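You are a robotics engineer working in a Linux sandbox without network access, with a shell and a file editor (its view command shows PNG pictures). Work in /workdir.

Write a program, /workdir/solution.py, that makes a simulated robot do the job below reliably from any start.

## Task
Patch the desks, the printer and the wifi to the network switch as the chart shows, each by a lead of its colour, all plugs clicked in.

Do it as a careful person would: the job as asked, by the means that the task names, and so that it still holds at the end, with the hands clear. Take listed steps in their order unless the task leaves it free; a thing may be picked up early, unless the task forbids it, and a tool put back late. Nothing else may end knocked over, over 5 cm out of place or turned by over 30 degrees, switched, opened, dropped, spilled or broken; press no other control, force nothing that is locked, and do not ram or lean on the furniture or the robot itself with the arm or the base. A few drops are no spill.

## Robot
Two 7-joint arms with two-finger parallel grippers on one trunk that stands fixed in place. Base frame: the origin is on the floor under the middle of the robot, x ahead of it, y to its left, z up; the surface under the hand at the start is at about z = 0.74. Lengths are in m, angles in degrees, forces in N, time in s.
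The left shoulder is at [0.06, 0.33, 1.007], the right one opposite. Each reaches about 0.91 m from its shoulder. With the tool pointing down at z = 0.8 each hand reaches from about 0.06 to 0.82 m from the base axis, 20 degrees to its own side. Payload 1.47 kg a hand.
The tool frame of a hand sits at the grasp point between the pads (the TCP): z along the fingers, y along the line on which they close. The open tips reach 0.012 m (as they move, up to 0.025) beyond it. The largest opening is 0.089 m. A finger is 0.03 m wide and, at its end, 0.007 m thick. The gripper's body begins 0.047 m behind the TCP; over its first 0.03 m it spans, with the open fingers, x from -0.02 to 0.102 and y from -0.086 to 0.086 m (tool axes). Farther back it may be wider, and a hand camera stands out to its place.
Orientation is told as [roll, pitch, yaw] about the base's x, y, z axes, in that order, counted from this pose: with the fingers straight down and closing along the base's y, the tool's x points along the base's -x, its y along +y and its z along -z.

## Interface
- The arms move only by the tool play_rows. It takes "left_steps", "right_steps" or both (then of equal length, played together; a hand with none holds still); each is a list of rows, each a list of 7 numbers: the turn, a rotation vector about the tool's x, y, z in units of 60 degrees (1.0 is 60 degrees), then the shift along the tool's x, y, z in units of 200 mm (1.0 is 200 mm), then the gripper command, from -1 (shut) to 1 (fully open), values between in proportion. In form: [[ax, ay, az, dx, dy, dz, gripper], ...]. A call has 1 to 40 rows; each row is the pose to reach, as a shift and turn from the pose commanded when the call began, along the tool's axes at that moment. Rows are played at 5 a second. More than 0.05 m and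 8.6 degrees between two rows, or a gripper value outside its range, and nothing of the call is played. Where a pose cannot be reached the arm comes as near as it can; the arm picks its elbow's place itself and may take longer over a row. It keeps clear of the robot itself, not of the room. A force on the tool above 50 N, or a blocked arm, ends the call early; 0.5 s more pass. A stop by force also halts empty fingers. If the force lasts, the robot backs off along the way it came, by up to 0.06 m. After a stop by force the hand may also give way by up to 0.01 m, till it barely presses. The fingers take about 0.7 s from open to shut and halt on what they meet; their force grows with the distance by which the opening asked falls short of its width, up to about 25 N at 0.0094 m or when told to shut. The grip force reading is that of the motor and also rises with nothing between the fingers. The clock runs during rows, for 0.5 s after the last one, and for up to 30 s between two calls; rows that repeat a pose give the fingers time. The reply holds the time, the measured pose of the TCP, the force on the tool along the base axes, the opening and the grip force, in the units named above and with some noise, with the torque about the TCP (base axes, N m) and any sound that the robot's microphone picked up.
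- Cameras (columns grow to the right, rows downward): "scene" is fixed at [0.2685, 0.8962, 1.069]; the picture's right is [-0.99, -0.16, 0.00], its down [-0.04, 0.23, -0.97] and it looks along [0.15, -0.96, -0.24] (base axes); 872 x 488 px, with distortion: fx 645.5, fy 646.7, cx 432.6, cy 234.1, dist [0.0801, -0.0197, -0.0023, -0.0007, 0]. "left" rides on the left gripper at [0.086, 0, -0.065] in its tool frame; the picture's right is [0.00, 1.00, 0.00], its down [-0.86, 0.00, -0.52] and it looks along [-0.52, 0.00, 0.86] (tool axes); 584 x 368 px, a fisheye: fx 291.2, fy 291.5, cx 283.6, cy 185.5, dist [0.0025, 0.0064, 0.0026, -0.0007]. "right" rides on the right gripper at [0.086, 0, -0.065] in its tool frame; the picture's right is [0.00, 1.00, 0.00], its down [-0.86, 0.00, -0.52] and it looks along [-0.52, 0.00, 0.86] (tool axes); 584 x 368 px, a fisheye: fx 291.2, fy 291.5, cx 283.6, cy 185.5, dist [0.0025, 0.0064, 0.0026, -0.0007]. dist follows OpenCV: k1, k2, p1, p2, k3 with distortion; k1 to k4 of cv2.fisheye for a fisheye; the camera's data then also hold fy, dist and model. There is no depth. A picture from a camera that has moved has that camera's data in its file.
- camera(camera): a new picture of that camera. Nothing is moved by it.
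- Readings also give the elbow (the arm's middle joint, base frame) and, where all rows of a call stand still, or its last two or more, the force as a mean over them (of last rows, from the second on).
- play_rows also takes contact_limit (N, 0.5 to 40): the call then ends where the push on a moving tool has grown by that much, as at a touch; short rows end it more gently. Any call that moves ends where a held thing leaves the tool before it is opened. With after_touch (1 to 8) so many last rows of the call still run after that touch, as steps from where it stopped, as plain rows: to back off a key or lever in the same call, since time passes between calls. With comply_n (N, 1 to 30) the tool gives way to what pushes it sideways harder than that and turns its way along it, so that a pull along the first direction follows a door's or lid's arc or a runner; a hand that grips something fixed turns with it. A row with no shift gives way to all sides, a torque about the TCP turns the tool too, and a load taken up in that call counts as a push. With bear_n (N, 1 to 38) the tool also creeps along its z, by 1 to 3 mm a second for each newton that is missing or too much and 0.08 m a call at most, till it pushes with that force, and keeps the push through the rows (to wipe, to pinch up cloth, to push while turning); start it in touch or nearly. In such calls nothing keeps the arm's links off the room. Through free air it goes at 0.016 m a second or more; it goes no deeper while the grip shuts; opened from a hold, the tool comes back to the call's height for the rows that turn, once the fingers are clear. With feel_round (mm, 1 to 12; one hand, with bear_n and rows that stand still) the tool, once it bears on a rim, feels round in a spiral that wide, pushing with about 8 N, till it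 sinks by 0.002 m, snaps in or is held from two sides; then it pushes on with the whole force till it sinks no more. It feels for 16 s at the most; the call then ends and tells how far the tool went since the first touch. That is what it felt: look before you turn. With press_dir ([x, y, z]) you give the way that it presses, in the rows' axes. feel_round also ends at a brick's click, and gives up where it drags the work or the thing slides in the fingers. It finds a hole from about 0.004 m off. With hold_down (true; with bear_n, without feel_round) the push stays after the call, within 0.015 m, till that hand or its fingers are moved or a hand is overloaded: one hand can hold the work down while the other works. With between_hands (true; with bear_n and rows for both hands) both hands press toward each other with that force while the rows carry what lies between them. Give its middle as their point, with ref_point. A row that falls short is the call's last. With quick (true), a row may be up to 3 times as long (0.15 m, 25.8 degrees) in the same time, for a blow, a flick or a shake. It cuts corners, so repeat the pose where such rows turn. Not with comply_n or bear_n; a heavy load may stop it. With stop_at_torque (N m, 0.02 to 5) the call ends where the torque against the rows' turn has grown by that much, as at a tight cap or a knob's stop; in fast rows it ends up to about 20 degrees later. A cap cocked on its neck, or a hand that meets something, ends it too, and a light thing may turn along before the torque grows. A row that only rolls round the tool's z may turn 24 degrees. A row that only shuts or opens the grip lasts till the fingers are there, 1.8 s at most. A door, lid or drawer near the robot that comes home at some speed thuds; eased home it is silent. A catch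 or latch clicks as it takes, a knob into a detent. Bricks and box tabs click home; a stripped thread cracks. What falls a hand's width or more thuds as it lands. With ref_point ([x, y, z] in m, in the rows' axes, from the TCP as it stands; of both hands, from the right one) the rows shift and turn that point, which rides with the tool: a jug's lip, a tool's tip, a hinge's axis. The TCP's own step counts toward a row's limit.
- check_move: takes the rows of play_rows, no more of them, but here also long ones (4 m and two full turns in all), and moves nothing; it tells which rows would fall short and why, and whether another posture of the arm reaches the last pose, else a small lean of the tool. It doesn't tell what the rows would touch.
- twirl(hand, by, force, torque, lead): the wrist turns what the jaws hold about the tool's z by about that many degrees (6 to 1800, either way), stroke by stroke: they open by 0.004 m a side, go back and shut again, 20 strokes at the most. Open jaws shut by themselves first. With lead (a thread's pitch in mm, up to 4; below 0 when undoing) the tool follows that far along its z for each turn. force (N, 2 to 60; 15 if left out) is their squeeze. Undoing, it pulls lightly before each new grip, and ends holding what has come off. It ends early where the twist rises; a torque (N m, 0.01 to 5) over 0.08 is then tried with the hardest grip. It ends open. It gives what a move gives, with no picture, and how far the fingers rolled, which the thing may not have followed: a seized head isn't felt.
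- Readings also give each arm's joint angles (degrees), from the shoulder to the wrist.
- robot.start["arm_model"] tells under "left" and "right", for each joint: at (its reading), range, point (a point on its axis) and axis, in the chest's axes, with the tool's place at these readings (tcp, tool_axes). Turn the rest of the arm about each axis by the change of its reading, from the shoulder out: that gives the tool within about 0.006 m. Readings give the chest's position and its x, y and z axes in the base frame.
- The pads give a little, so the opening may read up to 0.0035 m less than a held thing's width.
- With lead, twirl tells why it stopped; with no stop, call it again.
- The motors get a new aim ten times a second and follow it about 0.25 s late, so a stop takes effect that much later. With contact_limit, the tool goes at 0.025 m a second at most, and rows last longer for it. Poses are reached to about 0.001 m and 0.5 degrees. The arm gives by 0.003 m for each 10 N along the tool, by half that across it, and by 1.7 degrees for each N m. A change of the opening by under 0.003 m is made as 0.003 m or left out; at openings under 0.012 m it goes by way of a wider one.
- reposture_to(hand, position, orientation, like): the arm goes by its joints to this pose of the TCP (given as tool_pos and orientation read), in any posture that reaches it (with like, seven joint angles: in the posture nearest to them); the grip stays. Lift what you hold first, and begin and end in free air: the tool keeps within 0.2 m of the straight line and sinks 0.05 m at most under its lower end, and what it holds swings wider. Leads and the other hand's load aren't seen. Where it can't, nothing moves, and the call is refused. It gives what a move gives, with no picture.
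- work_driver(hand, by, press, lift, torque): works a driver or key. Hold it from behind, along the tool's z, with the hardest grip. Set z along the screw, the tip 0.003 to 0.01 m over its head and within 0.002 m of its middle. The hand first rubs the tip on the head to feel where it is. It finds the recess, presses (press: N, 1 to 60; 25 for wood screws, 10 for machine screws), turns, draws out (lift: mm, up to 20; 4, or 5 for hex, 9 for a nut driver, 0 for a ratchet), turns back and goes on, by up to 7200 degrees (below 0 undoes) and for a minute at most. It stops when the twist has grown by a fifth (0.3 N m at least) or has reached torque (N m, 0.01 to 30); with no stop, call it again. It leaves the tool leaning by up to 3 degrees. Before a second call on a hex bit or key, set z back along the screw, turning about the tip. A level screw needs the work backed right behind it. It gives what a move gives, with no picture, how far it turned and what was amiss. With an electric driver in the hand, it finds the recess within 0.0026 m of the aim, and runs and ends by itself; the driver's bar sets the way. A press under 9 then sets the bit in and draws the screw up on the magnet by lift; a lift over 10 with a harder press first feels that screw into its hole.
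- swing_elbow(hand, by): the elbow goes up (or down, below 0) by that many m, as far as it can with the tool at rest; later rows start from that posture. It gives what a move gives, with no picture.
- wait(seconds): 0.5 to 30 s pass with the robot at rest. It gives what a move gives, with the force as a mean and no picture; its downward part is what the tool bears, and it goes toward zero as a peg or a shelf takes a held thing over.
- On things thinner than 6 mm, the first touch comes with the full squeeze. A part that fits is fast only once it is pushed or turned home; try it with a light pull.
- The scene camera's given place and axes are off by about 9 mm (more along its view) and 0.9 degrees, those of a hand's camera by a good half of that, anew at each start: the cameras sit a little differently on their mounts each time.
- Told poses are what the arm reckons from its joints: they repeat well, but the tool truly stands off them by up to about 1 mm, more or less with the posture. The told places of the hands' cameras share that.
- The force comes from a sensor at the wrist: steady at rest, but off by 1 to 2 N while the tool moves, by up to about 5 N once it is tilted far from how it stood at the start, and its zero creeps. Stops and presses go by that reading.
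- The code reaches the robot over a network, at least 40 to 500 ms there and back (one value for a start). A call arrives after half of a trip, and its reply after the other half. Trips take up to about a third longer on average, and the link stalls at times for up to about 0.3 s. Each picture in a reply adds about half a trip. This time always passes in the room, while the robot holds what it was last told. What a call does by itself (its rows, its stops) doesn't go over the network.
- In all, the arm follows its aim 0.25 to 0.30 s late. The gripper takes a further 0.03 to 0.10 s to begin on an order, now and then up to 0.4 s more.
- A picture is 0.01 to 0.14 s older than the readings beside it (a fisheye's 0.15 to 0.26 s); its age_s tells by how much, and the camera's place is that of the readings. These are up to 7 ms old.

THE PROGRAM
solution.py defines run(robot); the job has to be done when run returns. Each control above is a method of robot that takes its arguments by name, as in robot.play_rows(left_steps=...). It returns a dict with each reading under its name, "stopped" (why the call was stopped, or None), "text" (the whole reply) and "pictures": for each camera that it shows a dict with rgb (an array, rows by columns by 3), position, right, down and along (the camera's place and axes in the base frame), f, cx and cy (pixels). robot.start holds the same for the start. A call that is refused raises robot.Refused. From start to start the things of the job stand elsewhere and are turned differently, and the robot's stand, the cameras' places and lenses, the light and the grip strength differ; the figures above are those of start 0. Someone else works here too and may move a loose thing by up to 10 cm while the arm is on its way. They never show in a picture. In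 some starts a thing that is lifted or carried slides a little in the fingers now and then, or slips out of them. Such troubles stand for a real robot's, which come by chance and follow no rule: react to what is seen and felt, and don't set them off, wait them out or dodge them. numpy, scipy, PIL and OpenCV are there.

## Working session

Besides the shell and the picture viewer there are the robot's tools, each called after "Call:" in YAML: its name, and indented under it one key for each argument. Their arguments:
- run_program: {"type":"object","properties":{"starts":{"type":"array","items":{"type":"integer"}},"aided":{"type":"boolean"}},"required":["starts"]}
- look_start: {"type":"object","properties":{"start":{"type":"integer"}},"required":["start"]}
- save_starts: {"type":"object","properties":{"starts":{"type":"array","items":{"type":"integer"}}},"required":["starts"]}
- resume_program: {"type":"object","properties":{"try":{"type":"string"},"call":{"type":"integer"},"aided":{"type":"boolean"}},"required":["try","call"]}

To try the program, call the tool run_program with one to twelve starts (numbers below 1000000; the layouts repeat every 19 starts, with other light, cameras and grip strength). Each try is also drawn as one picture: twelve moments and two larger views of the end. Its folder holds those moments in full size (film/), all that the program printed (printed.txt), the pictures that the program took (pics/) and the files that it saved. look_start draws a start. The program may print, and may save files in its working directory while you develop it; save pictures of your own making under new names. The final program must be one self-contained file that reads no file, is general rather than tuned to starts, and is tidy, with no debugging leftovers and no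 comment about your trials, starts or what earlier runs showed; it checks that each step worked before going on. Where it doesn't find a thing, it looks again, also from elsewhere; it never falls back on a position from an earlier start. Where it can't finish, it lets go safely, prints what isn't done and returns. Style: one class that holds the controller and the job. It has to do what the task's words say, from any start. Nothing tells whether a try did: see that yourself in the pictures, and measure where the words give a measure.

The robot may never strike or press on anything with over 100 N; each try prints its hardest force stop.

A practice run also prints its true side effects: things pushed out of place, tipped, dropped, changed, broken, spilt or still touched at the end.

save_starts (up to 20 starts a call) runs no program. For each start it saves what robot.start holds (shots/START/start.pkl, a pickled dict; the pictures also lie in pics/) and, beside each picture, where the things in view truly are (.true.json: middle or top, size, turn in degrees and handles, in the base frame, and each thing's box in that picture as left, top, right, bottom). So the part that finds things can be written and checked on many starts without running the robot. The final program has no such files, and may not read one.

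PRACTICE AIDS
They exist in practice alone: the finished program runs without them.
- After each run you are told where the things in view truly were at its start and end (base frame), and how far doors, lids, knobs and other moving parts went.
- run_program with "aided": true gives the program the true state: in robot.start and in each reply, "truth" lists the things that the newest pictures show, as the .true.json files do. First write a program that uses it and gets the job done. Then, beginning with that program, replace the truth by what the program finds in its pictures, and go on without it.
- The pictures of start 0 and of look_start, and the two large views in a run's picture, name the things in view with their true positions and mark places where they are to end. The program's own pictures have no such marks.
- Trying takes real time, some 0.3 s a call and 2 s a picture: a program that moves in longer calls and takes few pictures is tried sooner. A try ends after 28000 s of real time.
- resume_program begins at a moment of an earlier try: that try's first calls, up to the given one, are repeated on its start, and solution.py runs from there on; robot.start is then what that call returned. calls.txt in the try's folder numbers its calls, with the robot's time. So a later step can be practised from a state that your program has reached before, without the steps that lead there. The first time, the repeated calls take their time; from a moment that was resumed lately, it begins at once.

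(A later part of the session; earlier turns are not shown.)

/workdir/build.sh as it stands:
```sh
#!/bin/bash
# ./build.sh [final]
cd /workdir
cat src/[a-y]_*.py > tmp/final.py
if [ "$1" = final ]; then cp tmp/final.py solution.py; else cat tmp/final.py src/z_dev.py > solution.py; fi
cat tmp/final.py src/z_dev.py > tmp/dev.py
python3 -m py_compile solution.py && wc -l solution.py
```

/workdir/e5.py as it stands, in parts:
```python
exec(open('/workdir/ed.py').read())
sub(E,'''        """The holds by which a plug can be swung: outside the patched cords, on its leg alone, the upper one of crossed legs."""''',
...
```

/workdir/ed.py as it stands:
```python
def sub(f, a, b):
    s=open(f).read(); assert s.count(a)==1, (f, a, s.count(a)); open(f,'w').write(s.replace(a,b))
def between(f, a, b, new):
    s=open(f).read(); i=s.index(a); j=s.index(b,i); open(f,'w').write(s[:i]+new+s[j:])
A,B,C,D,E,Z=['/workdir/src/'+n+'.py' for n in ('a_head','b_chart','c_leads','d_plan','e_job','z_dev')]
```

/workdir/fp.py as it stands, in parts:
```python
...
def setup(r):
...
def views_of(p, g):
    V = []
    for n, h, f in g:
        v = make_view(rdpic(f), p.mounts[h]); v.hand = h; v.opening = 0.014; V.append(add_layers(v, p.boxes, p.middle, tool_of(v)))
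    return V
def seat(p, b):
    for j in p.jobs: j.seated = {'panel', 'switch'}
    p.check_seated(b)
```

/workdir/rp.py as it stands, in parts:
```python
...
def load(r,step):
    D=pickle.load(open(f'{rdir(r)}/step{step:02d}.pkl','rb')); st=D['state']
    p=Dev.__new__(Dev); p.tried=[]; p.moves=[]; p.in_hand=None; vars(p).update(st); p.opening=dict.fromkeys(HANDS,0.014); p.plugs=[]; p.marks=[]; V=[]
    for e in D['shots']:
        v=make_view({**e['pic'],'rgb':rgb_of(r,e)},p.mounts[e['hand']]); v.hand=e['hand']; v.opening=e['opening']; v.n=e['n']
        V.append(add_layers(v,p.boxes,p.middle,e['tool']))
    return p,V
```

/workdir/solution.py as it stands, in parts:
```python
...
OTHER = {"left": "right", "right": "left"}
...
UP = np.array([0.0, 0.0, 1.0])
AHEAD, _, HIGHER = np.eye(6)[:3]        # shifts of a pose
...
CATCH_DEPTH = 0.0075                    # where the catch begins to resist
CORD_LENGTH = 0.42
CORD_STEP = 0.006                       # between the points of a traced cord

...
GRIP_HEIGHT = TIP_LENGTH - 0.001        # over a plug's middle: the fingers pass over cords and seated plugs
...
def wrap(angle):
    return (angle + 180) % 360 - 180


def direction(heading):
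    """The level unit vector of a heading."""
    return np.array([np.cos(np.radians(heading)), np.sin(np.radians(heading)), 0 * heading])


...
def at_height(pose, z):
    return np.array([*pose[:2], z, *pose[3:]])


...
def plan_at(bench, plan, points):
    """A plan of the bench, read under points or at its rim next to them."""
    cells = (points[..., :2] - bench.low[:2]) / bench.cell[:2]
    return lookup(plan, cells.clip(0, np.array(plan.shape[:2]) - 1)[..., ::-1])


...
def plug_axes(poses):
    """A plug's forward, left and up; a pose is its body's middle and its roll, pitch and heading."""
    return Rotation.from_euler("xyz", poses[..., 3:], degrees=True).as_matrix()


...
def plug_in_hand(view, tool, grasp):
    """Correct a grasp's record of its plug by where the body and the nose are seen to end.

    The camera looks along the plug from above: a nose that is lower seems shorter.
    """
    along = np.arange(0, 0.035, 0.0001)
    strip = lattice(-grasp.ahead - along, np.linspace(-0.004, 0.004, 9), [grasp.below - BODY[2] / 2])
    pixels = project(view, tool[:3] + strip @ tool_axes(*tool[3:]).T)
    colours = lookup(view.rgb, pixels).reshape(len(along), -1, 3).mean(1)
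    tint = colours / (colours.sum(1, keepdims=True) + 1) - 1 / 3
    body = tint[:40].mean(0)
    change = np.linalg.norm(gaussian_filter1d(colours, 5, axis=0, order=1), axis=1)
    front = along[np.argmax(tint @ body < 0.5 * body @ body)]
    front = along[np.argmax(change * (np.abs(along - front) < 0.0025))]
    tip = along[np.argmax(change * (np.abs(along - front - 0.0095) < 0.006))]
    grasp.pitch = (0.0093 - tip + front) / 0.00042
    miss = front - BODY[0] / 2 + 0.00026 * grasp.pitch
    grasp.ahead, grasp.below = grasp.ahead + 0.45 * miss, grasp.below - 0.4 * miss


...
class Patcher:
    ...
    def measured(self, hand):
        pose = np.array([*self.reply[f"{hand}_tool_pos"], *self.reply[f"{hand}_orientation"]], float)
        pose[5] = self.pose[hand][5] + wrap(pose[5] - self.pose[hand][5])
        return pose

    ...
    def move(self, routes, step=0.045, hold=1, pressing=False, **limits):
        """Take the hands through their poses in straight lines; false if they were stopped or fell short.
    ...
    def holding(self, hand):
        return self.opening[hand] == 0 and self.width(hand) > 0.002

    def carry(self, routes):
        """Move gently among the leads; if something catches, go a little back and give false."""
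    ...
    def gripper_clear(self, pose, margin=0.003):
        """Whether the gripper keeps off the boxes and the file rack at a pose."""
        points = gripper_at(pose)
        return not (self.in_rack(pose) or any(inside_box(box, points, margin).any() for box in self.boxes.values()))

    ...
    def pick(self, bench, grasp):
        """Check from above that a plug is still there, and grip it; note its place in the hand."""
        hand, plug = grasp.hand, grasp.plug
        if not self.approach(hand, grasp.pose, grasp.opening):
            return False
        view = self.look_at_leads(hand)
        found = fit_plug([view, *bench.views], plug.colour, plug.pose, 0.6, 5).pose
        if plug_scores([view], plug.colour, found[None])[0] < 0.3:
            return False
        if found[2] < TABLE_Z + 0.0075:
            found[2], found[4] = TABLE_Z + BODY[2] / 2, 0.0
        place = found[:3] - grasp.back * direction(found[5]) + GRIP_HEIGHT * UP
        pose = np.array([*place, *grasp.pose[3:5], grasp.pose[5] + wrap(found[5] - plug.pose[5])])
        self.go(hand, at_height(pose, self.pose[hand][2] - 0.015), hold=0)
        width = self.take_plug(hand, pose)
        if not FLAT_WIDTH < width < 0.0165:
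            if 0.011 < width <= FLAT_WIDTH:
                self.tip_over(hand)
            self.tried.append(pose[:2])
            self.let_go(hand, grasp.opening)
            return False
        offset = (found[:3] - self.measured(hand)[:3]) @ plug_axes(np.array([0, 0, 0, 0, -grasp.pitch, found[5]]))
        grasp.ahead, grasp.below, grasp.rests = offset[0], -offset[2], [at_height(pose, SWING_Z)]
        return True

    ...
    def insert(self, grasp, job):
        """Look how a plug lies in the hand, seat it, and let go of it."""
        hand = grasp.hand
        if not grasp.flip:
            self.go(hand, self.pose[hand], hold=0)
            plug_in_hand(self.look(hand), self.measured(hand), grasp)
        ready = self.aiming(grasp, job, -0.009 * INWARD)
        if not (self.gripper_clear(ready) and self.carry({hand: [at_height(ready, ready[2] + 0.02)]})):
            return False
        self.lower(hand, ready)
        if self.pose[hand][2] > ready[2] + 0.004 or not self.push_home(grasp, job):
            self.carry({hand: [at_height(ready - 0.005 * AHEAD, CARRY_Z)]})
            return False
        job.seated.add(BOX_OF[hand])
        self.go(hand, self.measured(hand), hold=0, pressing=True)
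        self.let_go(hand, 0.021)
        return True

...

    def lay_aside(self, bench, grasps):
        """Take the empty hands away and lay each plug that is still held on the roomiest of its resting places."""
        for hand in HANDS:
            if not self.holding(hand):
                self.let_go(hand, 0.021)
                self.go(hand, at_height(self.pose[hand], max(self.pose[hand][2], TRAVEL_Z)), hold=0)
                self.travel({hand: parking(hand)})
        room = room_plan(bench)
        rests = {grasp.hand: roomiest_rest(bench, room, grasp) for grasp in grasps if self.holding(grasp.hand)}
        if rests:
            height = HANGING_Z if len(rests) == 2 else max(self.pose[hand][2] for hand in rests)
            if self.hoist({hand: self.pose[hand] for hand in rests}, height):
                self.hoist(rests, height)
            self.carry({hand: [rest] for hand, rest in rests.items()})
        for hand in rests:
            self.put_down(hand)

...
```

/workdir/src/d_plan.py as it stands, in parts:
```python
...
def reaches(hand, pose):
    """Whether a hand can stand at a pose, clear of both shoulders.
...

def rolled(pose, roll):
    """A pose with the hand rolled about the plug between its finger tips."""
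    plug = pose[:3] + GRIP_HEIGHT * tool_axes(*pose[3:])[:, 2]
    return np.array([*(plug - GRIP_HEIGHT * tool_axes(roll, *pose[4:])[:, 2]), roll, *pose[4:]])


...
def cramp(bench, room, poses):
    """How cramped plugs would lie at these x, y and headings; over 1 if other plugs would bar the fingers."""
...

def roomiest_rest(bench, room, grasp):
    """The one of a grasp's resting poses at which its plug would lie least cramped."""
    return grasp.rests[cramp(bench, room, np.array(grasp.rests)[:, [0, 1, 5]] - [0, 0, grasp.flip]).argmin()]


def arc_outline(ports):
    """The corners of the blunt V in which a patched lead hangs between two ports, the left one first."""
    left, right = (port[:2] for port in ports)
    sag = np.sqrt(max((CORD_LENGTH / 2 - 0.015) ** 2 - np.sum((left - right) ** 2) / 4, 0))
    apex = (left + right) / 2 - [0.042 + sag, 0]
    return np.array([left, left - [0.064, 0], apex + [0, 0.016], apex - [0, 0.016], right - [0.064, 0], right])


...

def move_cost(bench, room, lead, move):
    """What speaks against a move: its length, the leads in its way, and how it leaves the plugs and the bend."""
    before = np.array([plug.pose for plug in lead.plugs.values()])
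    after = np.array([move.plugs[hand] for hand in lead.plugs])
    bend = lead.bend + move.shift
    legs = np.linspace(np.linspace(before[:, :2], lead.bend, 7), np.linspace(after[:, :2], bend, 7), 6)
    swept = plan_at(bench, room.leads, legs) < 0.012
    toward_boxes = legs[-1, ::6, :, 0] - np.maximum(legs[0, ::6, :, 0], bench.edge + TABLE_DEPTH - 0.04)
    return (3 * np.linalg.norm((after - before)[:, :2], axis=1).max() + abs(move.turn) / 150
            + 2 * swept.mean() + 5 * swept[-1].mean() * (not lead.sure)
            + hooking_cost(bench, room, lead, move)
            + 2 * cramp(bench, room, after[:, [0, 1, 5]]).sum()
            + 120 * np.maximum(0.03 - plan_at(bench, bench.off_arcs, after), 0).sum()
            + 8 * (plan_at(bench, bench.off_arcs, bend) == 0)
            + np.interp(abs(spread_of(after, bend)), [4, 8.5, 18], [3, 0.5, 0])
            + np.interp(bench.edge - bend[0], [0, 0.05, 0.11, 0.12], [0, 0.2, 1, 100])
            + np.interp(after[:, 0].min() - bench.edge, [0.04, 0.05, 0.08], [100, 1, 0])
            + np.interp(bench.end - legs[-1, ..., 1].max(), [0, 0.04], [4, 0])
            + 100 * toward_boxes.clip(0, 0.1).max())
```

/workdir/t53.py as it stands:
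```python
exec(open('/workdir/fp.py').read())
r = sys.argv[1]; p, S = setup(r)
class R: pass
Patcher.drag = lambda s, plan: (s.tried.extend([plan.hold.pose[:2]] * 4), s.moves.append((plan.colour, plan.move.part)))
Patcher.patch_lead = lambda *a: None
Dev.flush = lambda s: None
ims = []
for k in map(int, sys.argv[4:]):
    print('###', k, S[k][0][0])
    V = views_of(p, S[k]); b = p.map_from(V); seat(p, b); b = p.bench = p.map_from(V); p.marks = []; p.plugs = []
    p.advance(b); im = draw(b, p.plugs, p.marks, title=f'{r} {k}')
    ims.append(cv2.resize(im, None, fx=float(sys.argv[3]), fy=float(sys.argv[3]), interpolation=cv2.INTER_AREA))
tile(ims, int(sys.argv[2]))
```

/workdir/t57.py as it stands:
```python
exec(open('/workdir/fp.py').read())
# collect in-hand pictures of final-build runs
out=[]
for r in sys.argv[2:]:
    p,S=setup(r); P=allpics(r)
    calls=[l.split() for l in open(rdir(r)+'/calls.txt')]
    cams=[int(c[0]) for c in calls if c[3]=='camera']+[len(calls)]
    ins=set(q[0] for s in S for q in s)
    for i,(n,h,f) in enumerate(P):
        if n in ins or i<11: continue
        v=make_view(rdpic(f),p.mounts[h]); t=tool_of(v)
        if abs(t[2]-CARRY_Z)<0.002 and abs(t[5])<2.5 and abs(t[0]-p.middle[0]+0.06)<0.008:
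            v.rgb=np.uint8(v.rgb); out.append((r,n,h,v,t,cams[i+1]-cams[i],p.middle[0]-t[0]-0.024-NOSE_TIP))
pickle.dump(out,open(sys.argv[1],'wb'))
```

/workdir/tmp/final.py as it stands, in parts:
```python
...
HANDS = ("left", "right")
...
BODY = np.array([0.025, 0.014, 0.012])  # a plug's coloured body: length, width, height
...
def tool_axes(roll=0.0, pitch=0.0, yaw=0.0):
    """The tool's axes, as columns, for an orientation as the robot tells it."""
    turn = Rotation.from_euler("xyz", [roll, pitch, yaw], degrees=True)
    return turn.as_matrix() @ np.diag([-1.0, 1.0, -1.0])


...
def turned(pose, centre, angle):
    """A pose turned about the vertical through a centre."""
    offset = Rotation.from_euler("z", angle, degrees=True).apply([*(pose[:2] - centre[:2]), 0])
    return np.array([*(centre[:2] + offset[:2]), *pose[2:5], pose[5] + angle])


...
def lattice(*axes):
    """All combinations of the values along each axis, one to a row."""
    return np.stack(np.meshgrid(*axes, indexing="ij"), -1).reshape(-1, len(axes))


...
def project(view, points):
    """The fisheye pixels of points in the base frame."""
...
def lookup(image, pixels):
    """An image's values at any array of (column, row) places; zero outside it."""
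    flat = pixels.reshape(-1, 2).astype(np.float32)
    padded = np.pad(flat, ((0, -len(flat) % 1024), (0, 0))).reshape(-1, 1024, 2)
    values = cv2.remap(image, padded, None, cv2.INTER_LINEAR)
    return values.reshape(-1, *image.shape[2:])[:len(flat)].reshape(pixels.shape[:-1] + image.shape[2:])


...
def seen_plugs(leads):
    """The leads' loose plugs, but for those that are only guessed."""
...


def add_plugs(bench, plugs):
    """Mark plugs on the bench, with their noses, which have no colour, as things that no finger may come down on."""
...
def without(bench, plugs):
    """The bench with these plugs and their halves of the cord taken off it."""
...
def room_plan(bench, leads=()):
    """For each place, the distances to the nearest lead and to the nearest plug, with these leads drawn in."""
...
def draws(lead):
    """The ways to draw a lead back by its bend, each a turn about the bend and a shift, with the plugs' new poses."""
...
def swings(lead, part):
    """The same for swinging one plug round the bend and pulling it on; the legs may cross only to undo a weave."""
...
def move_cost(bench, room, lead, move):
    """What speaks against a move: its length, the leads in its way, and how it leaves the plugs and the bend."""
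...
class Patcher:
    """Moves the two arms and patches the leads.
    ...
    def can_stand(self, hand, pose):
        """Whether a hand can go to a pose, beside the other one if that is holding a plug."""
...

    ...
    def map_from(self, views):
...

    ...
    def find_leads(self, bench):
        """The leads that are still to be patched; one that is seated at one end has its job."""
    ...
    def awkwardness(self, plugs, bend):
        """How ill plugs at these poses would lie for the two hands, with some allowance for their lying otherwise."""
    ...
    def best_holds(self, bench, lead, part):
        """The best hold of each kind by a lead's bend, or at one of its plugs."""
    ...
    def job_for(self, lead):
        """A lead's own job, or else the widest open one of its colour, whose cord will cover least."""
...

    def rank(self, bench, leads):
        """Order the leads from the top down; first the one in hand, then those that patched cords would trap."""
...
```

View /workdir/tmp/a.png

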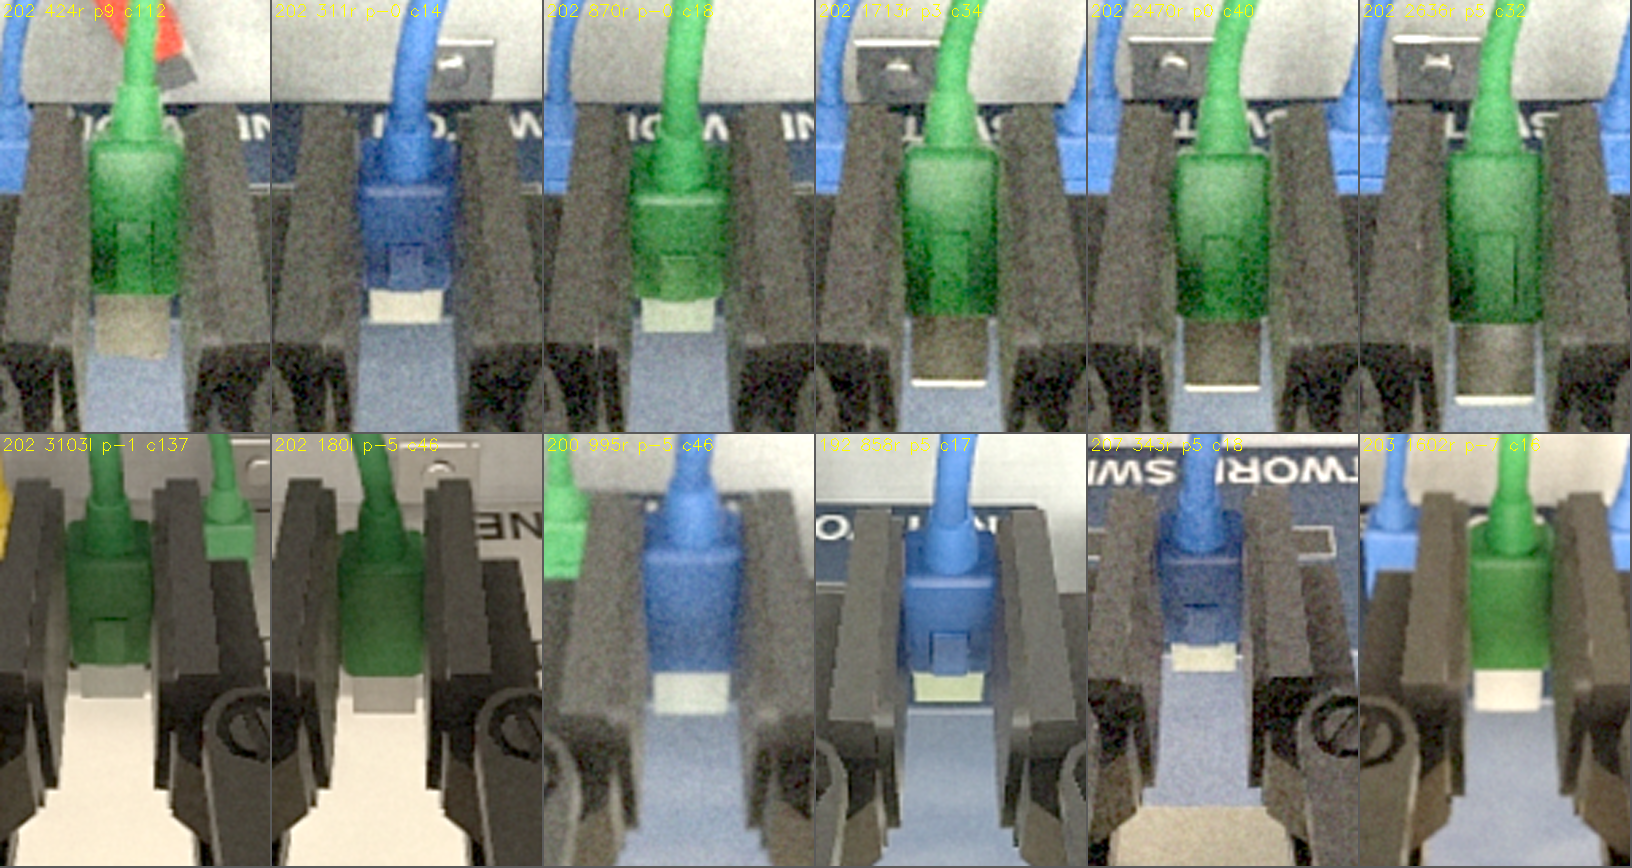

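```bash
cd /workdir && (python3 t57.py tmp/ih_c.pkl 033_171 033_172 033_174 033_175 033_176 033_179 &  python3 t57.py tmp/ih_d.pkl 033_181 033_183 033_184 033_185 033_187 & wait)
cat > t60.py <<'EOF'
exec(open('/workdir/fp.py').read())
D=sum((pickle.load(open(f,'rb')) for f in sorted(glob.glob('tmp/ih_?.pkl'))),[])
def prof(view, tool, grasp):
    along = np.arange(0, 0.06, 0.0001)
    strip = lattice(-grasp.ahead - along, np.linspace(-0.004, 0.004, 9), [grasp.below - BODY[2] / 2])
    pixels = project(view, tool[:3] + strip @ tool_axes(*tool[3:]).T)
    colours = lookup(view.rgb, pixels).reshape(len(along), -1, 3).mean(1)
    tint = colours / (colours.sum(1, keepdims=True) + 1) - 1 / 3
    body = tint[:40].mean(0)
    change = np.linalg.norm(gaussian_filter1d(colours, 5, axis=0, order=1), axis=1)
    front = along[np.argmax(tint @ body < 0.5 * body @ body)]
    front = along[np.argmax(change * (np.abs(along - front) < 0.0025))]
    near = change * (np.abs(along - front - 0.0095) < 0.006)
    far = change * (np.abs(along - front - 0.02) < 0.0045)
    return front, along[near.argmax()]-front, near.max(), along[far.argmax()]-front, far.max(), along[np.argmax(pixels[::9,1]>366)]
rows=[]
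for r,n,h,v,t,nc,ahead in D:
    v.rgb=np.float32(v.rgb); g=SimpleNamespace(ahead=0.0085,below=0.0235,pitch=0); q=prof(v,t,g); v.rgb=None
    rows.append((q[4]/q[2],r,n,h,nc,np.round(np.array(q)*[1000,1000,1,1000,1,1000],1)))
print(len(rows))
for x in sorted(rows,key=lambda x:-x[0])[:16]: print(round(x[0],2),*x[1:])
print('border', sorted(x[5][5] for x in rows if x[5][5]>0)[:5])
EOF
python3 t60.py
cat > t61.py <<'EOF'
exec(open('/workdir/fp.py').read())
r = sys.argv[1]; p, S = setup(r); p.patience = 6
for k in map(int, sys.argv[2:]):
    print('###', k, S[k][0][0])
    V = views_of(p, S[k]); b = p.map_from(V); seat(p, b); b = p.bench = p.map_from(V); p.marks = []; p.plugs = []
    leads = [l for l in p.find_leads(b) if p.job_for(l)]
    add_plugs(b, seen_plugs(leads))
    for lead in p.rank(b, leads):
        others = [o for o in leads if o is not lead]
        room = room_plan(without(b, lead.plugs.values()), others)
        print('bend', lead.bend, 'edge', b.edge)
        for part in ('bend',*HANDS):
            hs=sorted(Patcher.best_holds(p, b, lead, part),key=lambda h:h.cost)
            for hold in hs[:3]: print('   ',part, hold.hand, hold.core, hold.index, np.round(hold.pose, 3), round(hold.cost, 2))
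            ms=list(draws(lead) if part=='bend' else swings(lead,part))
            for m in ms: m.cost+=move_cost(b, room, lead, m)
            ms=sorted(ms,key=lambda m:m.cost)[:60]
            for m in ms: m.awk=p.awkwardness(m.plugs, lead.bend+m.shift)
            for m in sorted(ms,key=lambda m:m.cost+m.awk)[:4]:
                ok=[all(p.can_stand(h.hand, turned(h.pose, lead.bend, q * m.turn) + [*(q * m.shift), m.lift, 0, 0, 0]) for q in (0,.5,1)) for h in hs]
                print('       move', round(m.turn), np.round(m.shift,3), round(m.cost, 2), round(m.awk, 2), sum(ok))
EOF
python3 t61.py 039_197 12 14 15 | cut -c1-160
```

```text
326
21.08 039_202 1713 right 34 [17.2  8.   0.2 23.5  4.6  0. ]
17.14 039_202 2470 right 40 [18.3  9.1  0.3 24.4  4.3  0. ]
0.89 039_202 2636 right 32 [20.3  7.3  0.2 15.9  0.2  0. ]
0.85 039_202 424 right 112 [11.2  5.4  0.4 21.   0.4  0. ]
0.16 033_175 282 right 13 [13.5  9.7  2.1 19.1  0.3  0. ]
0.16 033_185 501 left 15 [14.1  9.6  3.6 15.6  0.6  0. ]
0.15 039_197 585 right 16 [ 9.   9.7  1.5 21.1  0.2  0. ]
0.13 039_208 652 left 13 [12.  10.1  4.2 16.4  0.6  0. ]
0.13 039_202 2320 right 29 [12.   9.5  2.  22.6  0.3  0. ]
0.13 033_184 369 left 12 [ 8.9  9.1  3.7 20.1  0.5  0. ]
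0.13 033_174 624 right 14 [12.9  8.6  2.4 16.4  0.3  0. ]
0.13 033_187 839 right 19 [13.4  9.5  1.9 24.4  0.2  0. ]
0.13 033_172 219 right 17 [ 8.5  9.1  1.7 21.   0.2  0. ]
0.13 039_200 397 left 26 [10.8  9.2  4.5 16.6  0.6  0. ]
0.13 033_181 481 right 13 [14.6  9.6  2.1 17.5  0.3  0. ]
0.13 033_185 87 left 14 [11.   9.1  3.8 16.7  0.5  0. ]
border []
### 12 819
  under
  lead blue cost=0.00 pickup=None job=False sure=True l:[0.6109 0.4584 0.7459 0.0 -1.1 20.5]/0.83 r:[0.6245 0.4206 0.7460 0.0 -1.1 20.6]/0.83
bend [0.4089 0.3816] edge 0.24904212902685585
    bend left 0.008 -7 [ 0.426  0.397  0.764  0.     0.    29.542] 0.18
    bend left 0.008 5 [  0.435   0.356   0.764   0.      0.    178.571] 0.36
    bend left 0.008 -7 [  0.426   0.397   0.764   0.      0.    209.542] 0.48
       move -6 [-0.053  0.014] 0.69 10.43 5
       move -3 [-0.055 -0.   ] 0.71 10.43 5
       move 0 [-0.053 -0.015] 0.69 10.45 5
       move 3 [-0.047 -0.028] 0.68 10.52 5
    left left 0.008 3 [ 0.573  0.444  0.766  0.     0.    20.542] 0.11
    left left 0.008 3 [  0.573   0.444   0.766   0.      0.    200.542] 0.41
    left left 0.016 -1 [ 0.611  0.458  0.769  0.     0.    20.542] 0.77
       move 9 [0. 0.] 0.16 11.29 6
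       move 12 [0. 0.] 0.99 11.32 6
       move 15 [0. 0.] 1.98 11.35 6
       move 18 [0. 0.] 2.93 11.38 6
    right left 0.008 11 [ 0.542  0.39   0.764  0.     0.    17.571] 1.01
    right left 0.008 11 [  0.542   0.39    0.764   0.      0.    197.571] 1.31
    right left 0.0 -1 [ 0.625  0.42   0.776  0.     0.    20.571] 2.09
       move -78 [ 0. -0.] 7.14 0.0 1
       move -81 [ 0. -0.] 7.18 0.0 1
       move -93 [ 0. -0.] 7.22 0.0 1
       move -84 [ 0. -0.] 7.23 0.0 1
### 14 885
  under
  lead blue cost=-2.96 pickup=None job=False sure=True l:[0.3975 0.3972 0.7463 0.0 -1.9 54.5]/0.80 r:[0.4989 0.2327 0.7533 0.0 5.0 1.1]/0.58
bend [0.2683 0.2223] edge 0.24904212902685585
    bend right 0.008 7 [   0.314    0.208    0.764    0.       0.    -168.923] 0.59
    bend left 0.008 -13 [ 0.3    0.271  0.764  0.     0.    43.973] 0.64
    bend left 0.008 -19 [ 0.324  0.298  0.766  0.     0.    60.486] 0.85
       move -4 [-0.068 -0.015] 0.76 0.0 0
       move 0 [-0.062 -0.032] 0.87 0.0 0
       move 0 [-0.076 -0.039] 0.76 0.3 0
       move -4 [-0.083 -0.018] 0.78 0.3 0
    left left 0.008 3 [ 0.374  0.365  0.764  0.     0.    54.486] 0.15
    left left 0.008 3 [  0.374   0.365   0.764   0.      0.    234.486] 0.45
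    left left 0.016 -1 [ 0.398  0.397  0.77   0.     0.    54.486] 0.82
       move -9 [0. 0.] 5.88 6.78 8
       move -12 [0. 0.] 5.93 6.73 8
       move -15 [0. 0.] 5.99 6.69 8
       move -18 [0. 0.] 6.04 6.65 8
    right left 0.008 5 [0.447 0.231 0.766 0.    0.    8.58 ] 8.77
    right left 0.008 9 [ 0.424  0.228  0.764  0.     0.    -4.227] 9.0
    right right 0.008 5 [0.447 0.231 0.766 0.    0.    8.58 ] 9.0
       move -12 [ 0. -0.] 6.09 0.0 8
       move -15 [ 0. -0.] 6.17 0.0 8
       move -18 [ 0. -0.] 6.22 0.0 8
       move -21 [ 0. -0.] 6.3 0.0 8
### 15 917
  under
  lead blue cost=-3.00 pickup=None job=False sure=True l:[0.2840 0.3187 0.7474 0.0 -3.4 58.9]/0.86 r:[0.3965 0.1819 0.7474 0.0 1.3 31.5]/0.73
bend [0.2008 0.1351] edge 0.24904212902685585
    bend right 0.008 15 [   0.279    0.135    0.764    0.       0.    -162.029] 0.88
    bend left 0.008 15 [ 0.279  0.135  0.764  0.     0.    17.971] 1.05
       move 29 [ 0.029 -0.173] 100.77 0.7 2
       move 31 [ 0.032 -0.187] 100.79 0.7 2
       move 28 [ 0.027 -0.158] 100.81 0.7 2
       move 32 [ 0.034 -0.202] 100.83 0.7 2
       move -15 [0. 0.] 2.92 0.3 0
       move -18 [0. 0.] 2.96 0.3 0
       move -21 [0. 0.] 3.01 0.3 0
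       move -24 [0. 0.] 3.06 0.3 0
    right left 0.008 3 [ 0.363  0.16   0.765  0.     0.    37.47 ] 0.25
    right right 0.008 3 [ 0.363  0.16   0.765  0.     0.    37.47 ] 0.41
    right left 0.008 3 [  0.363   0.16    0.765   0.      0.    217.47 ] 0.55
       move 40 [0.048 0.064] 1.58 10.31 6
       move 40 [0.071 0.096] 1.9 11.22 6
       move 40 [0.024 0.032] 10.53 11.56 6
       move 30 [0.058 0.055] 16.79 11.88 6
```

```bash
cd /workdir && python3 t53.py 039_202 4 0.5 5 6 9 14 15 17 29 30 | grep -E "###|lead green|PATCH|DRAG|Error" | cut -c1-190
```

```text
### 5 379
  lead green cost=-2.75 pickup=0.25 job=False sure=True l:[0.3482 0.1795 0.7459 0.0 1.0 9.3]/0.67 r:[0.3619 0.1256 0.7466 0.0 -4.8 8.8]/0.66
  lead green cost=0.34 pickup=0.34 job=False sure=True l:[0.4874 -0.2372 0.7477 0.0 -6.2 -11.6]/0.74 r:[0.4782 -0.2766 0.7468 0.0 -5.1 -12.2]/0.73
  PATCH green {'panel': 3, 'switch': 1} {grasps=({hand=right flip=0 pose=[0.3535 0.1243 0.7701 0.0 0.0 8.8] opening=0.0280 back=0.0085 pitch=0 cost=0.0178}, {hand=left flip=0 pose=[0.3399 0.
### 6 541
  lead green cost=-2.81 pickup=0.19 job=False sure=True l:[0.3468 0.1760 0.7466 0.0 -5.0 18.7]/0.63 r:[0.3325 0.0509 0.7484 0.0 -13.9 36.2]/0.44
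  lead green cost=0.35 pickup=0.35 job=False sure=True l:[0.4873 -0.2372 0.7480 0.0 -6.2 -11.9]/0.72 r:[0.4778 -0.2763 0.7474 0.0 0.3 -12.9]/0.73
  PATCH green {'panel': 3, 'switch': 1} {grasps=({hand=right flip=0 pose=[0.3257 0.0459 0.7719 0.0 0.0 36.2] opening=0.0280 back=0.0085 pitch=0 cost=0.1176}, {hand=left flip=0 pose=[0.3387 0
### 9 642
  lead green cost=-2.76 pickup=0.24 job=False sure=True l:[0.3469 0.2575 0.7468 0.0 -5.6 35.8]/0.72 r:[0.3155 0.0106 0.7496 0.0 -15.0 2.5]/0.62
  lead green cost=0.35 pickup=0.35 job=False sure=True l:[0.4875 -0.2366 0.7478 0.0 -4.4 -11.0]/0.73 r:[0.4779 -0.2761 0.7471 0.0 -2.1 -12.7]/0.73
  PATCH green {'panel': 3, 'switch': 1} {grasps=({hand=left flip=0 pose=[0.3401 0.2526 0.7703 0.0 0.0 35.8] opening=0.0280 back=0.0085 pitch=0 cost=0.0839}, {hand=right flip=0 pose=[0.3070 0
### 14 920
  lead green cost=0.25 pickup=0.25 job=False sure=True l:[0.3401 0.1927 0.7465 0.0 -4.8 48.2]/0.63 r:[0.3133 -0.0992 0.7491 0.0 -15.2 -6.1]/0.61
  PATCH green {'panel': 5, 'switch': 3} {grasps=({hand=left flip=0 pose=[0.3345 0.1864 0.7700 0.0 0.0 48.2] opening=0.0280 back=0.0085 pitch=0 cost=0.0312}, {hand=right flip=0 pose=[0.3048 -
### 15 981
  lead green cost=-2.88 pickup=0.12 job=False sure=True l:[0.3318 0.1842 0.7469 0.0 -6.4 47.4]/0.60 r:[0.3145 -0.0959 0.7500 0.0 -16.8 -1.0]/0.67
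  PATCH green {'panel': 5, 'switch': 3} {grasps=({hand=left flip=0 pose=[0.3261 0.1780 0.7704 0.0 0.0 47.4] opening=0.0280 back=0.0085 pitch=0 cost=0.0215}, {hand=right flip=0 pose=[0.3061 -
### 17 1072
  lead green cost=-2.76 pickup=0.24 job=False sure=True l:[0.3404 0.1323 0.7465 0.0 -4.9 18.1]/0.67 r:[0.3012 -0.0582 0.7487 0.0 -15.2 6.5]/0.47
  PATCH green {'panel': 5, 'switch': 3} {grasps=({hand=left flip=0 pose=[0.3323 0.1297 0.7700 0.0 0.0 18.1] opening=0.0280 back=0.0085 pitch=0 cost=0.0079}, {hand=right flip=0 pose=[0.2927 -
### 29 1596
  lead green cost=0.20 pickup=0.2 job=False sure=True l:[0.3419 0.2066 0.7463 0.0 -3.7 58.7]/0.62 r:[0.3633 -0.1069 0.7501 0.0 -14.8 -3.9]/0.68
  PATCH green {'panel': 5, 'switch': 3} {grasps=({hand=right flip=0 pose=[0.3548 -0.1063 0.7736 0.0 0.0 -3.9] opening=0.0280 back=0.0085 pitch=0 cost=0.1747}, {hand=left flip=0 pose=[0.3375 
### 30 1656
  lead green cost=0.25 pickup=0.25 job=False sure=True l:[0.3346 0.1970 0.7467 0.0 -5.5 59.4]/0.62 r:[0.3646 -0.1023 0.7496 0.0 -16.6 1.9]/0.70
  PATCH green {'panel': 5, 'switch': 3} {grasps=({hand=left flip=0 pose=[0.3303 0.1897 0.7702 0.0 0.0 59.4] opening=0.0280 back=0.0085 pitch=0 cost=0.0103}, {hand=right flip=0 pose=[0.3561 -
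```

```bash
cd /workdir && ./build.sh >/dev/null && cp solution.py tmp/dev039.py && head -5 rp.py && cat > tmp/e.py <<'EOF'
exec(open('/workdir/ed.py').read())
# in-hand measure
sub(C, '''    The camera looks along the plug from above: a nose that is lower seems shorter.
    """
    along = np.arange(0, 0.035, 0.0001)
''', '''    The camera looks along the plug from above: a nose that is lower seems shorter, a raised one longer and duller.
    """
    along = np.arange(0, 0.055, 0.0001)
''')
sub(C, "    tip = along[np.argmax(change * (np.abs(along - front - 0.0095) < 0.006))]\n",
       "    tip = along[np.argmax(change * np.interp(along - front, [0.0035, 0.015, 0.018, 0.029], [1, 1, 2.5, 2.5], 0, 0))]\n")
sub(A, "CORD_LENGTH = 0.42\n", "STEEP = -14                             # the pitch of a plug whose nose is too high for the port\nCORD_LENGTH = 0.42\n")
sub(E, '''        if not (self.gripper_clear(ready) and self.carry({hand: [at_height(ready, ready[2] + 0.02)]})):
''', '''        if not (grasp.pitch > STEEP and self.gripper_clear(ready) and self.carry({hand: [ready + 0.02 * HIGHER]})):
''')
# picking a raised plug
sub(E, '''        place = found[:3] - grasp.back * direction(found[5]) + GRIP_HEIGHT * UP
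        pose = np.array([*place, *grasp.pose[3:5], grasp.pose[5] + wrap(found[5] - plug.pose[5])])
''', '''        for slope in np.linspace(max(found[4], -25), 0, 4) if found[4] < STEEP + 3 else [0]:
            place = found[:3] + plug_axes(np.array([0, 0, 0, 0, slope, found[5]])) @ [-grasp.back, 0, GRIP_HEIGHT]
            pose = sloping(np.array([*place, 0, 0, grasp.pose[5] + wrap(found[5] - plug.pose[5])]), grasp, slope)
            if self.can_stand(hand, pose):
                break
''')
sub(E, '''        offset = (found[:3] - self.measured(hand)[:3]) @ plug_axes(np.array([0, 0, 0, 0, -grasp.pitch, found[5]]))
''', '''        offset = (found - self.measured(hand))[:3] @ plug_axes(np.array([0, 0, 0, 0, slope - grasp.pitch, found[5]]))
''')
sub(D, '''def rolled(pose, roll):
''', '''def sloping(pose, grasp, slope):
    """A pose with the hand of this grasp tilted so that its plug has this pitch."""
    return np.array([*pose[:4], (grasp.pitch - slope) * (1 if grasp.flip else -1), pose[5]])


def rolled(pose, roll):
''')
sub(E, '''        rests = {grasp.hand: roomiest_rest(bench, room, grasp) for grasp in grasps if self.holding(grasp.hand)}
''', '''        rests = {grasp.hand: self.resting(bench, room, grasp) for grasp in grasps if self.holding(grasp.hand)}
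''')
sub(E, '''    def lay_aside(self, bench, grasps):
''', '''    def resting(self, bench, room, grasp):
        """The one of a grasp's resting poses at which its plug would lie least cramped, and level if it can."""
        rest = grasp.rests[cramp(bench, room, np.array(grasp.rests)[:, [0, 1, 5]] - [0, 0, grasp.flip]).argmin()]
        level = sloping(rest, grasp, 0)
        return level if reaches(grasp.hand, level) and self.gripper_clear(level - 0.05 * HIGHER) else rest

    def lay_aside(self, bench, grasps):
''')
between(D, "def roomiest_rest(", "def arc_outline(", "")
# the table's edge
sub(D, '''            + np.interp(bench.edge - bend[0], [0, 0.05, 0.11, 0.12], [0, 0.2, 1, 100])
            + np.interp(after[:, 0].min() - bench.edge, [0.04, 0.05, 0.08], [100, 1, 0])
''', '''            + edge_cost(bench, lead, move)
''')
sub(D, '''            + 8 * (plan_at(bench, bench.off_arcs, bend) == 0)
''', '''            + 2.5 * np.any(plan_at(bench, bench.off_arcs, after) < plan_at(bench, bench.off_arcs, before).clip(0, 0.03) - 0.025)
            + 8 * (plan_at(bench, bench.off_arcs, bend) == 0)
''')
sub(D, '''def move_cost(bench, room, lead, move):
''', '''def edge_cost(bench, lead, move):
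    """What speaks against a move at the table's front edge, where a hanging bend turns the other leg along."""
    before = min(plug.pose[0] for plug in lead.plugs.values()) - bench.edge
    after = min(pose[0] for pose in move.plugs.values()) - bench.edge
    if move.part in HANDS and lead.bend[0] < bench.edge:
        after = min(after, turned(lead.plugs[OTHER[move.part]].pose, lead.bend, move.turn / 2)[0] - bench.edge)
    return (np.interp(bench.edge - lead.bend[0] - move.shift[0], [0, 0.05, 0.11, 0.12], [0, 0.2, 1, 100])
            + np.interp(after, [0.04, 0.05, 0.075, 0.09], [100 if after < before else 6, 5, 1, 0]))


def move_cost(bench, room, lead, move):
''')
EOF
python3 tmp/e.py && ./build.sh && grep -n -B3 -A3 "def arc_outline" src/d_plan.py && cat > t62.py <<'EOF'
exec(open('/workdir/fp.py').read())
old={}; exec(open('/workdir/runs/039_start192/solution.py').read(),old)
D=sum((pickle.load(open(f,'rb')) for f in sorted(glob.glob('tmp/ih_?.pkl'))),[])
lo=0
for r,n,h,v,t,nc,ahead in D:
    v.rgb=np.float32(v.rgb)
    for a in (0.0085,0.0045):
        g=SimpleNamespace(ahead=a,below=0.0235,pitch=0); plug_in_hand(v,t,g)
        o=SimpleNamespace(ahead=a,below=0.0235,pitch=0); old['plug_in_hand'](v,t,o)
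        if abs(g.pitch-o.pitch)>0.01 or g.pitch<-9: print(r,n,h,a,nc,round(o.pitch),round(g.pitch))
    v.rgb=None
EOF
python3 t62.py & python3 t53.py 039_197 3 0.6 12 13 14 15 16 17 | grep -E "###|PATCH|DRAG|Error" | cut -c1-520; wait
```

```text
import glob
exec(''.join(open(f).read() for f in sorted(glob.glob('/workdir/src/[a-z]_*.py'))))
import json,glob
def tile(ims,cols,name='/workdir/tmp/a.png'):
    H=max(i.shape[0] for i in ims); W=max(i.shape[1] for i in ims)
2040 solution.py
131-    return np.clip(1 - off_leads / 0.035, 0, 1).mean(-1) + np.interp(off_plugs, [0.014, 0.027], [1, 0])
132-
133-
134:def arc_outline(ports):
135-    """The corners of the blunt V in which a patched lead hangs between two ports, the left one first."""
136-    left, right = (port[:2] for port in ports)
137-    sag = np.sqrt(max((CORD_LENGTH / 2 - 0.015) ** 2 - np.sum((left - right) ** 2) / 4, 0))
039_202 424 right 0.0085 112 9 -28
039_202 424 right 0.0045 112 9 -28
039_202 1713 right 0.0085 34 3 -34
039_202 1713 right 0.0045 34 3 -34
039_202 2470 right 0.0085 40 0 -36
039_202 2470 right 0.0045 40 0 -36
039_202 2636 right 0.0085 32 5 -43
039_202 2636 right 0.0045 32 5 -43
039_203 603 right 0.0045 14 -3 -5
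033_172 738 left 0.0045 29 -5 -26
033_183 898 right 0.0045 23 0 -1
### 12 819
  DRAG swingr blue {hold={hand=left pose=[0.5421 0.3896 0.7635 0.0 0.0 197.6] opening=0.0200 core=0.0080 index=11 cost=1.3056} route=([0.5421 0.3896 0.8135 0.0 0.0 197.6], [0.5175 0.3040 0.8135 0.0 0.0 158.6], [0.4444 0.2529 0.8135 0.0 0.0 119.6]) cost=10.9436} PRED ([0.4918 0.1788 0.7460 0.0 -1.1 -57.4], [0.6109 0.4584 0.7459 0.0 -1.1 20.5])
### 13 853
  DRAG draw blue {hold={hand=left pose=[0.4744 0.3738 0.7635 0.0 0.0 14.0] opening=0.0200 core=0.0080 index=-21 cost=0.8631} route=([0.4744 0.3738 0.7835 0.0 0.0 14.0], [0.3945 0.3475 0.7835 0.0 0.0 24.6], [0.3110 0.3198 0.7835 0.0 0.0 35.2]) cost=1.7903} PRED ([0.4243 0.3415 0.7459 0.0 -1.3 28.3], [0.4196 0.2291 0.7514 0.0 1.7 14.3])
### 14 885
  DRAG draw blue {hold={hand=right pose=[0.3141 0.2077 0.7635 0.0 0.0 -168.9] opening=0.0200 core=0.0080 index=7 cost=0.5872} route=([0.3141 0.2077 0.7835 0.0 0.0 -168.9], [0.2881 0.1696 0.7835 0.0 0.0 -164.0], [0.2618 0.1316 0.7835 0.0 0.0 -159.1]) cost=5.7900} PRED ([0.3399 0.3157 0.7463 0.0 -1.9 55.7], [0.4333 0.2110 0.7533 0.0 5.0 16.9])
### 15 917
  DRAG swingr blue {hold={hand=left pose=[0.3631 0.1600 0.7646 0.0 0.0 37.5] opening=0.0200 core=0.0080 index=3 cost=0.2533} route=([0.3631 0.1600 0.8146 0.0 0.0 37.5], [0.3580 0.0878 0.8146 0.0 0.0 12.0], [0.3223 0.0247 0.8146 0.0 0.0 -13.5]) cost=14.8795} PRED ([0.3603 0.0125 0.7474 0.0 1.3 -19.5], [0.2840 0.3187 0.7474 0.0 -3.4 58.9])
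### 16 948
  DRAG draw blue {hold={hand=left pose=[0.2975 0.2442 0.7673 0.0 0.0 27.3] opening=0.0200 core=0.0080 index=-15 cost=0.6279} route=([0.2975 0.2442 0.7873 0.0 0.0 27.3], [0.2968 0.1728 0.7873 0.0 0.0 40.6], [0.2929 0.0983 0.7873 0.0 0.0 53.9]) cost=9.8802} PRED ([0.3427 0.2212 0.7470 0.0 1.8 79.9], [0.3427 0.2212 0.7470 0.0 1.8 79.9])
### 17 979
  DRAG swingl blue {hold={hand=left pose=[0.3461 0.2200 0.7713 0.0 0.0 78.2] opening=0.0220 core=0.0160 index=-1 cost=2.9196} route=([0.3461 0.2200 0.8213 0.0 0.0 78.2], [0.3261 0.2303 0.8213 0.0 0.0 84.2], [0.3052 0.2384 0.8213 0.0 0.0 90.2]) cost=11.2089} PRED ([0.3052 0.2384 0.7478 0.0 -3.9 90.2], [0.3461 0.2200 0.7478 0.0 -3.9 78.2])
```

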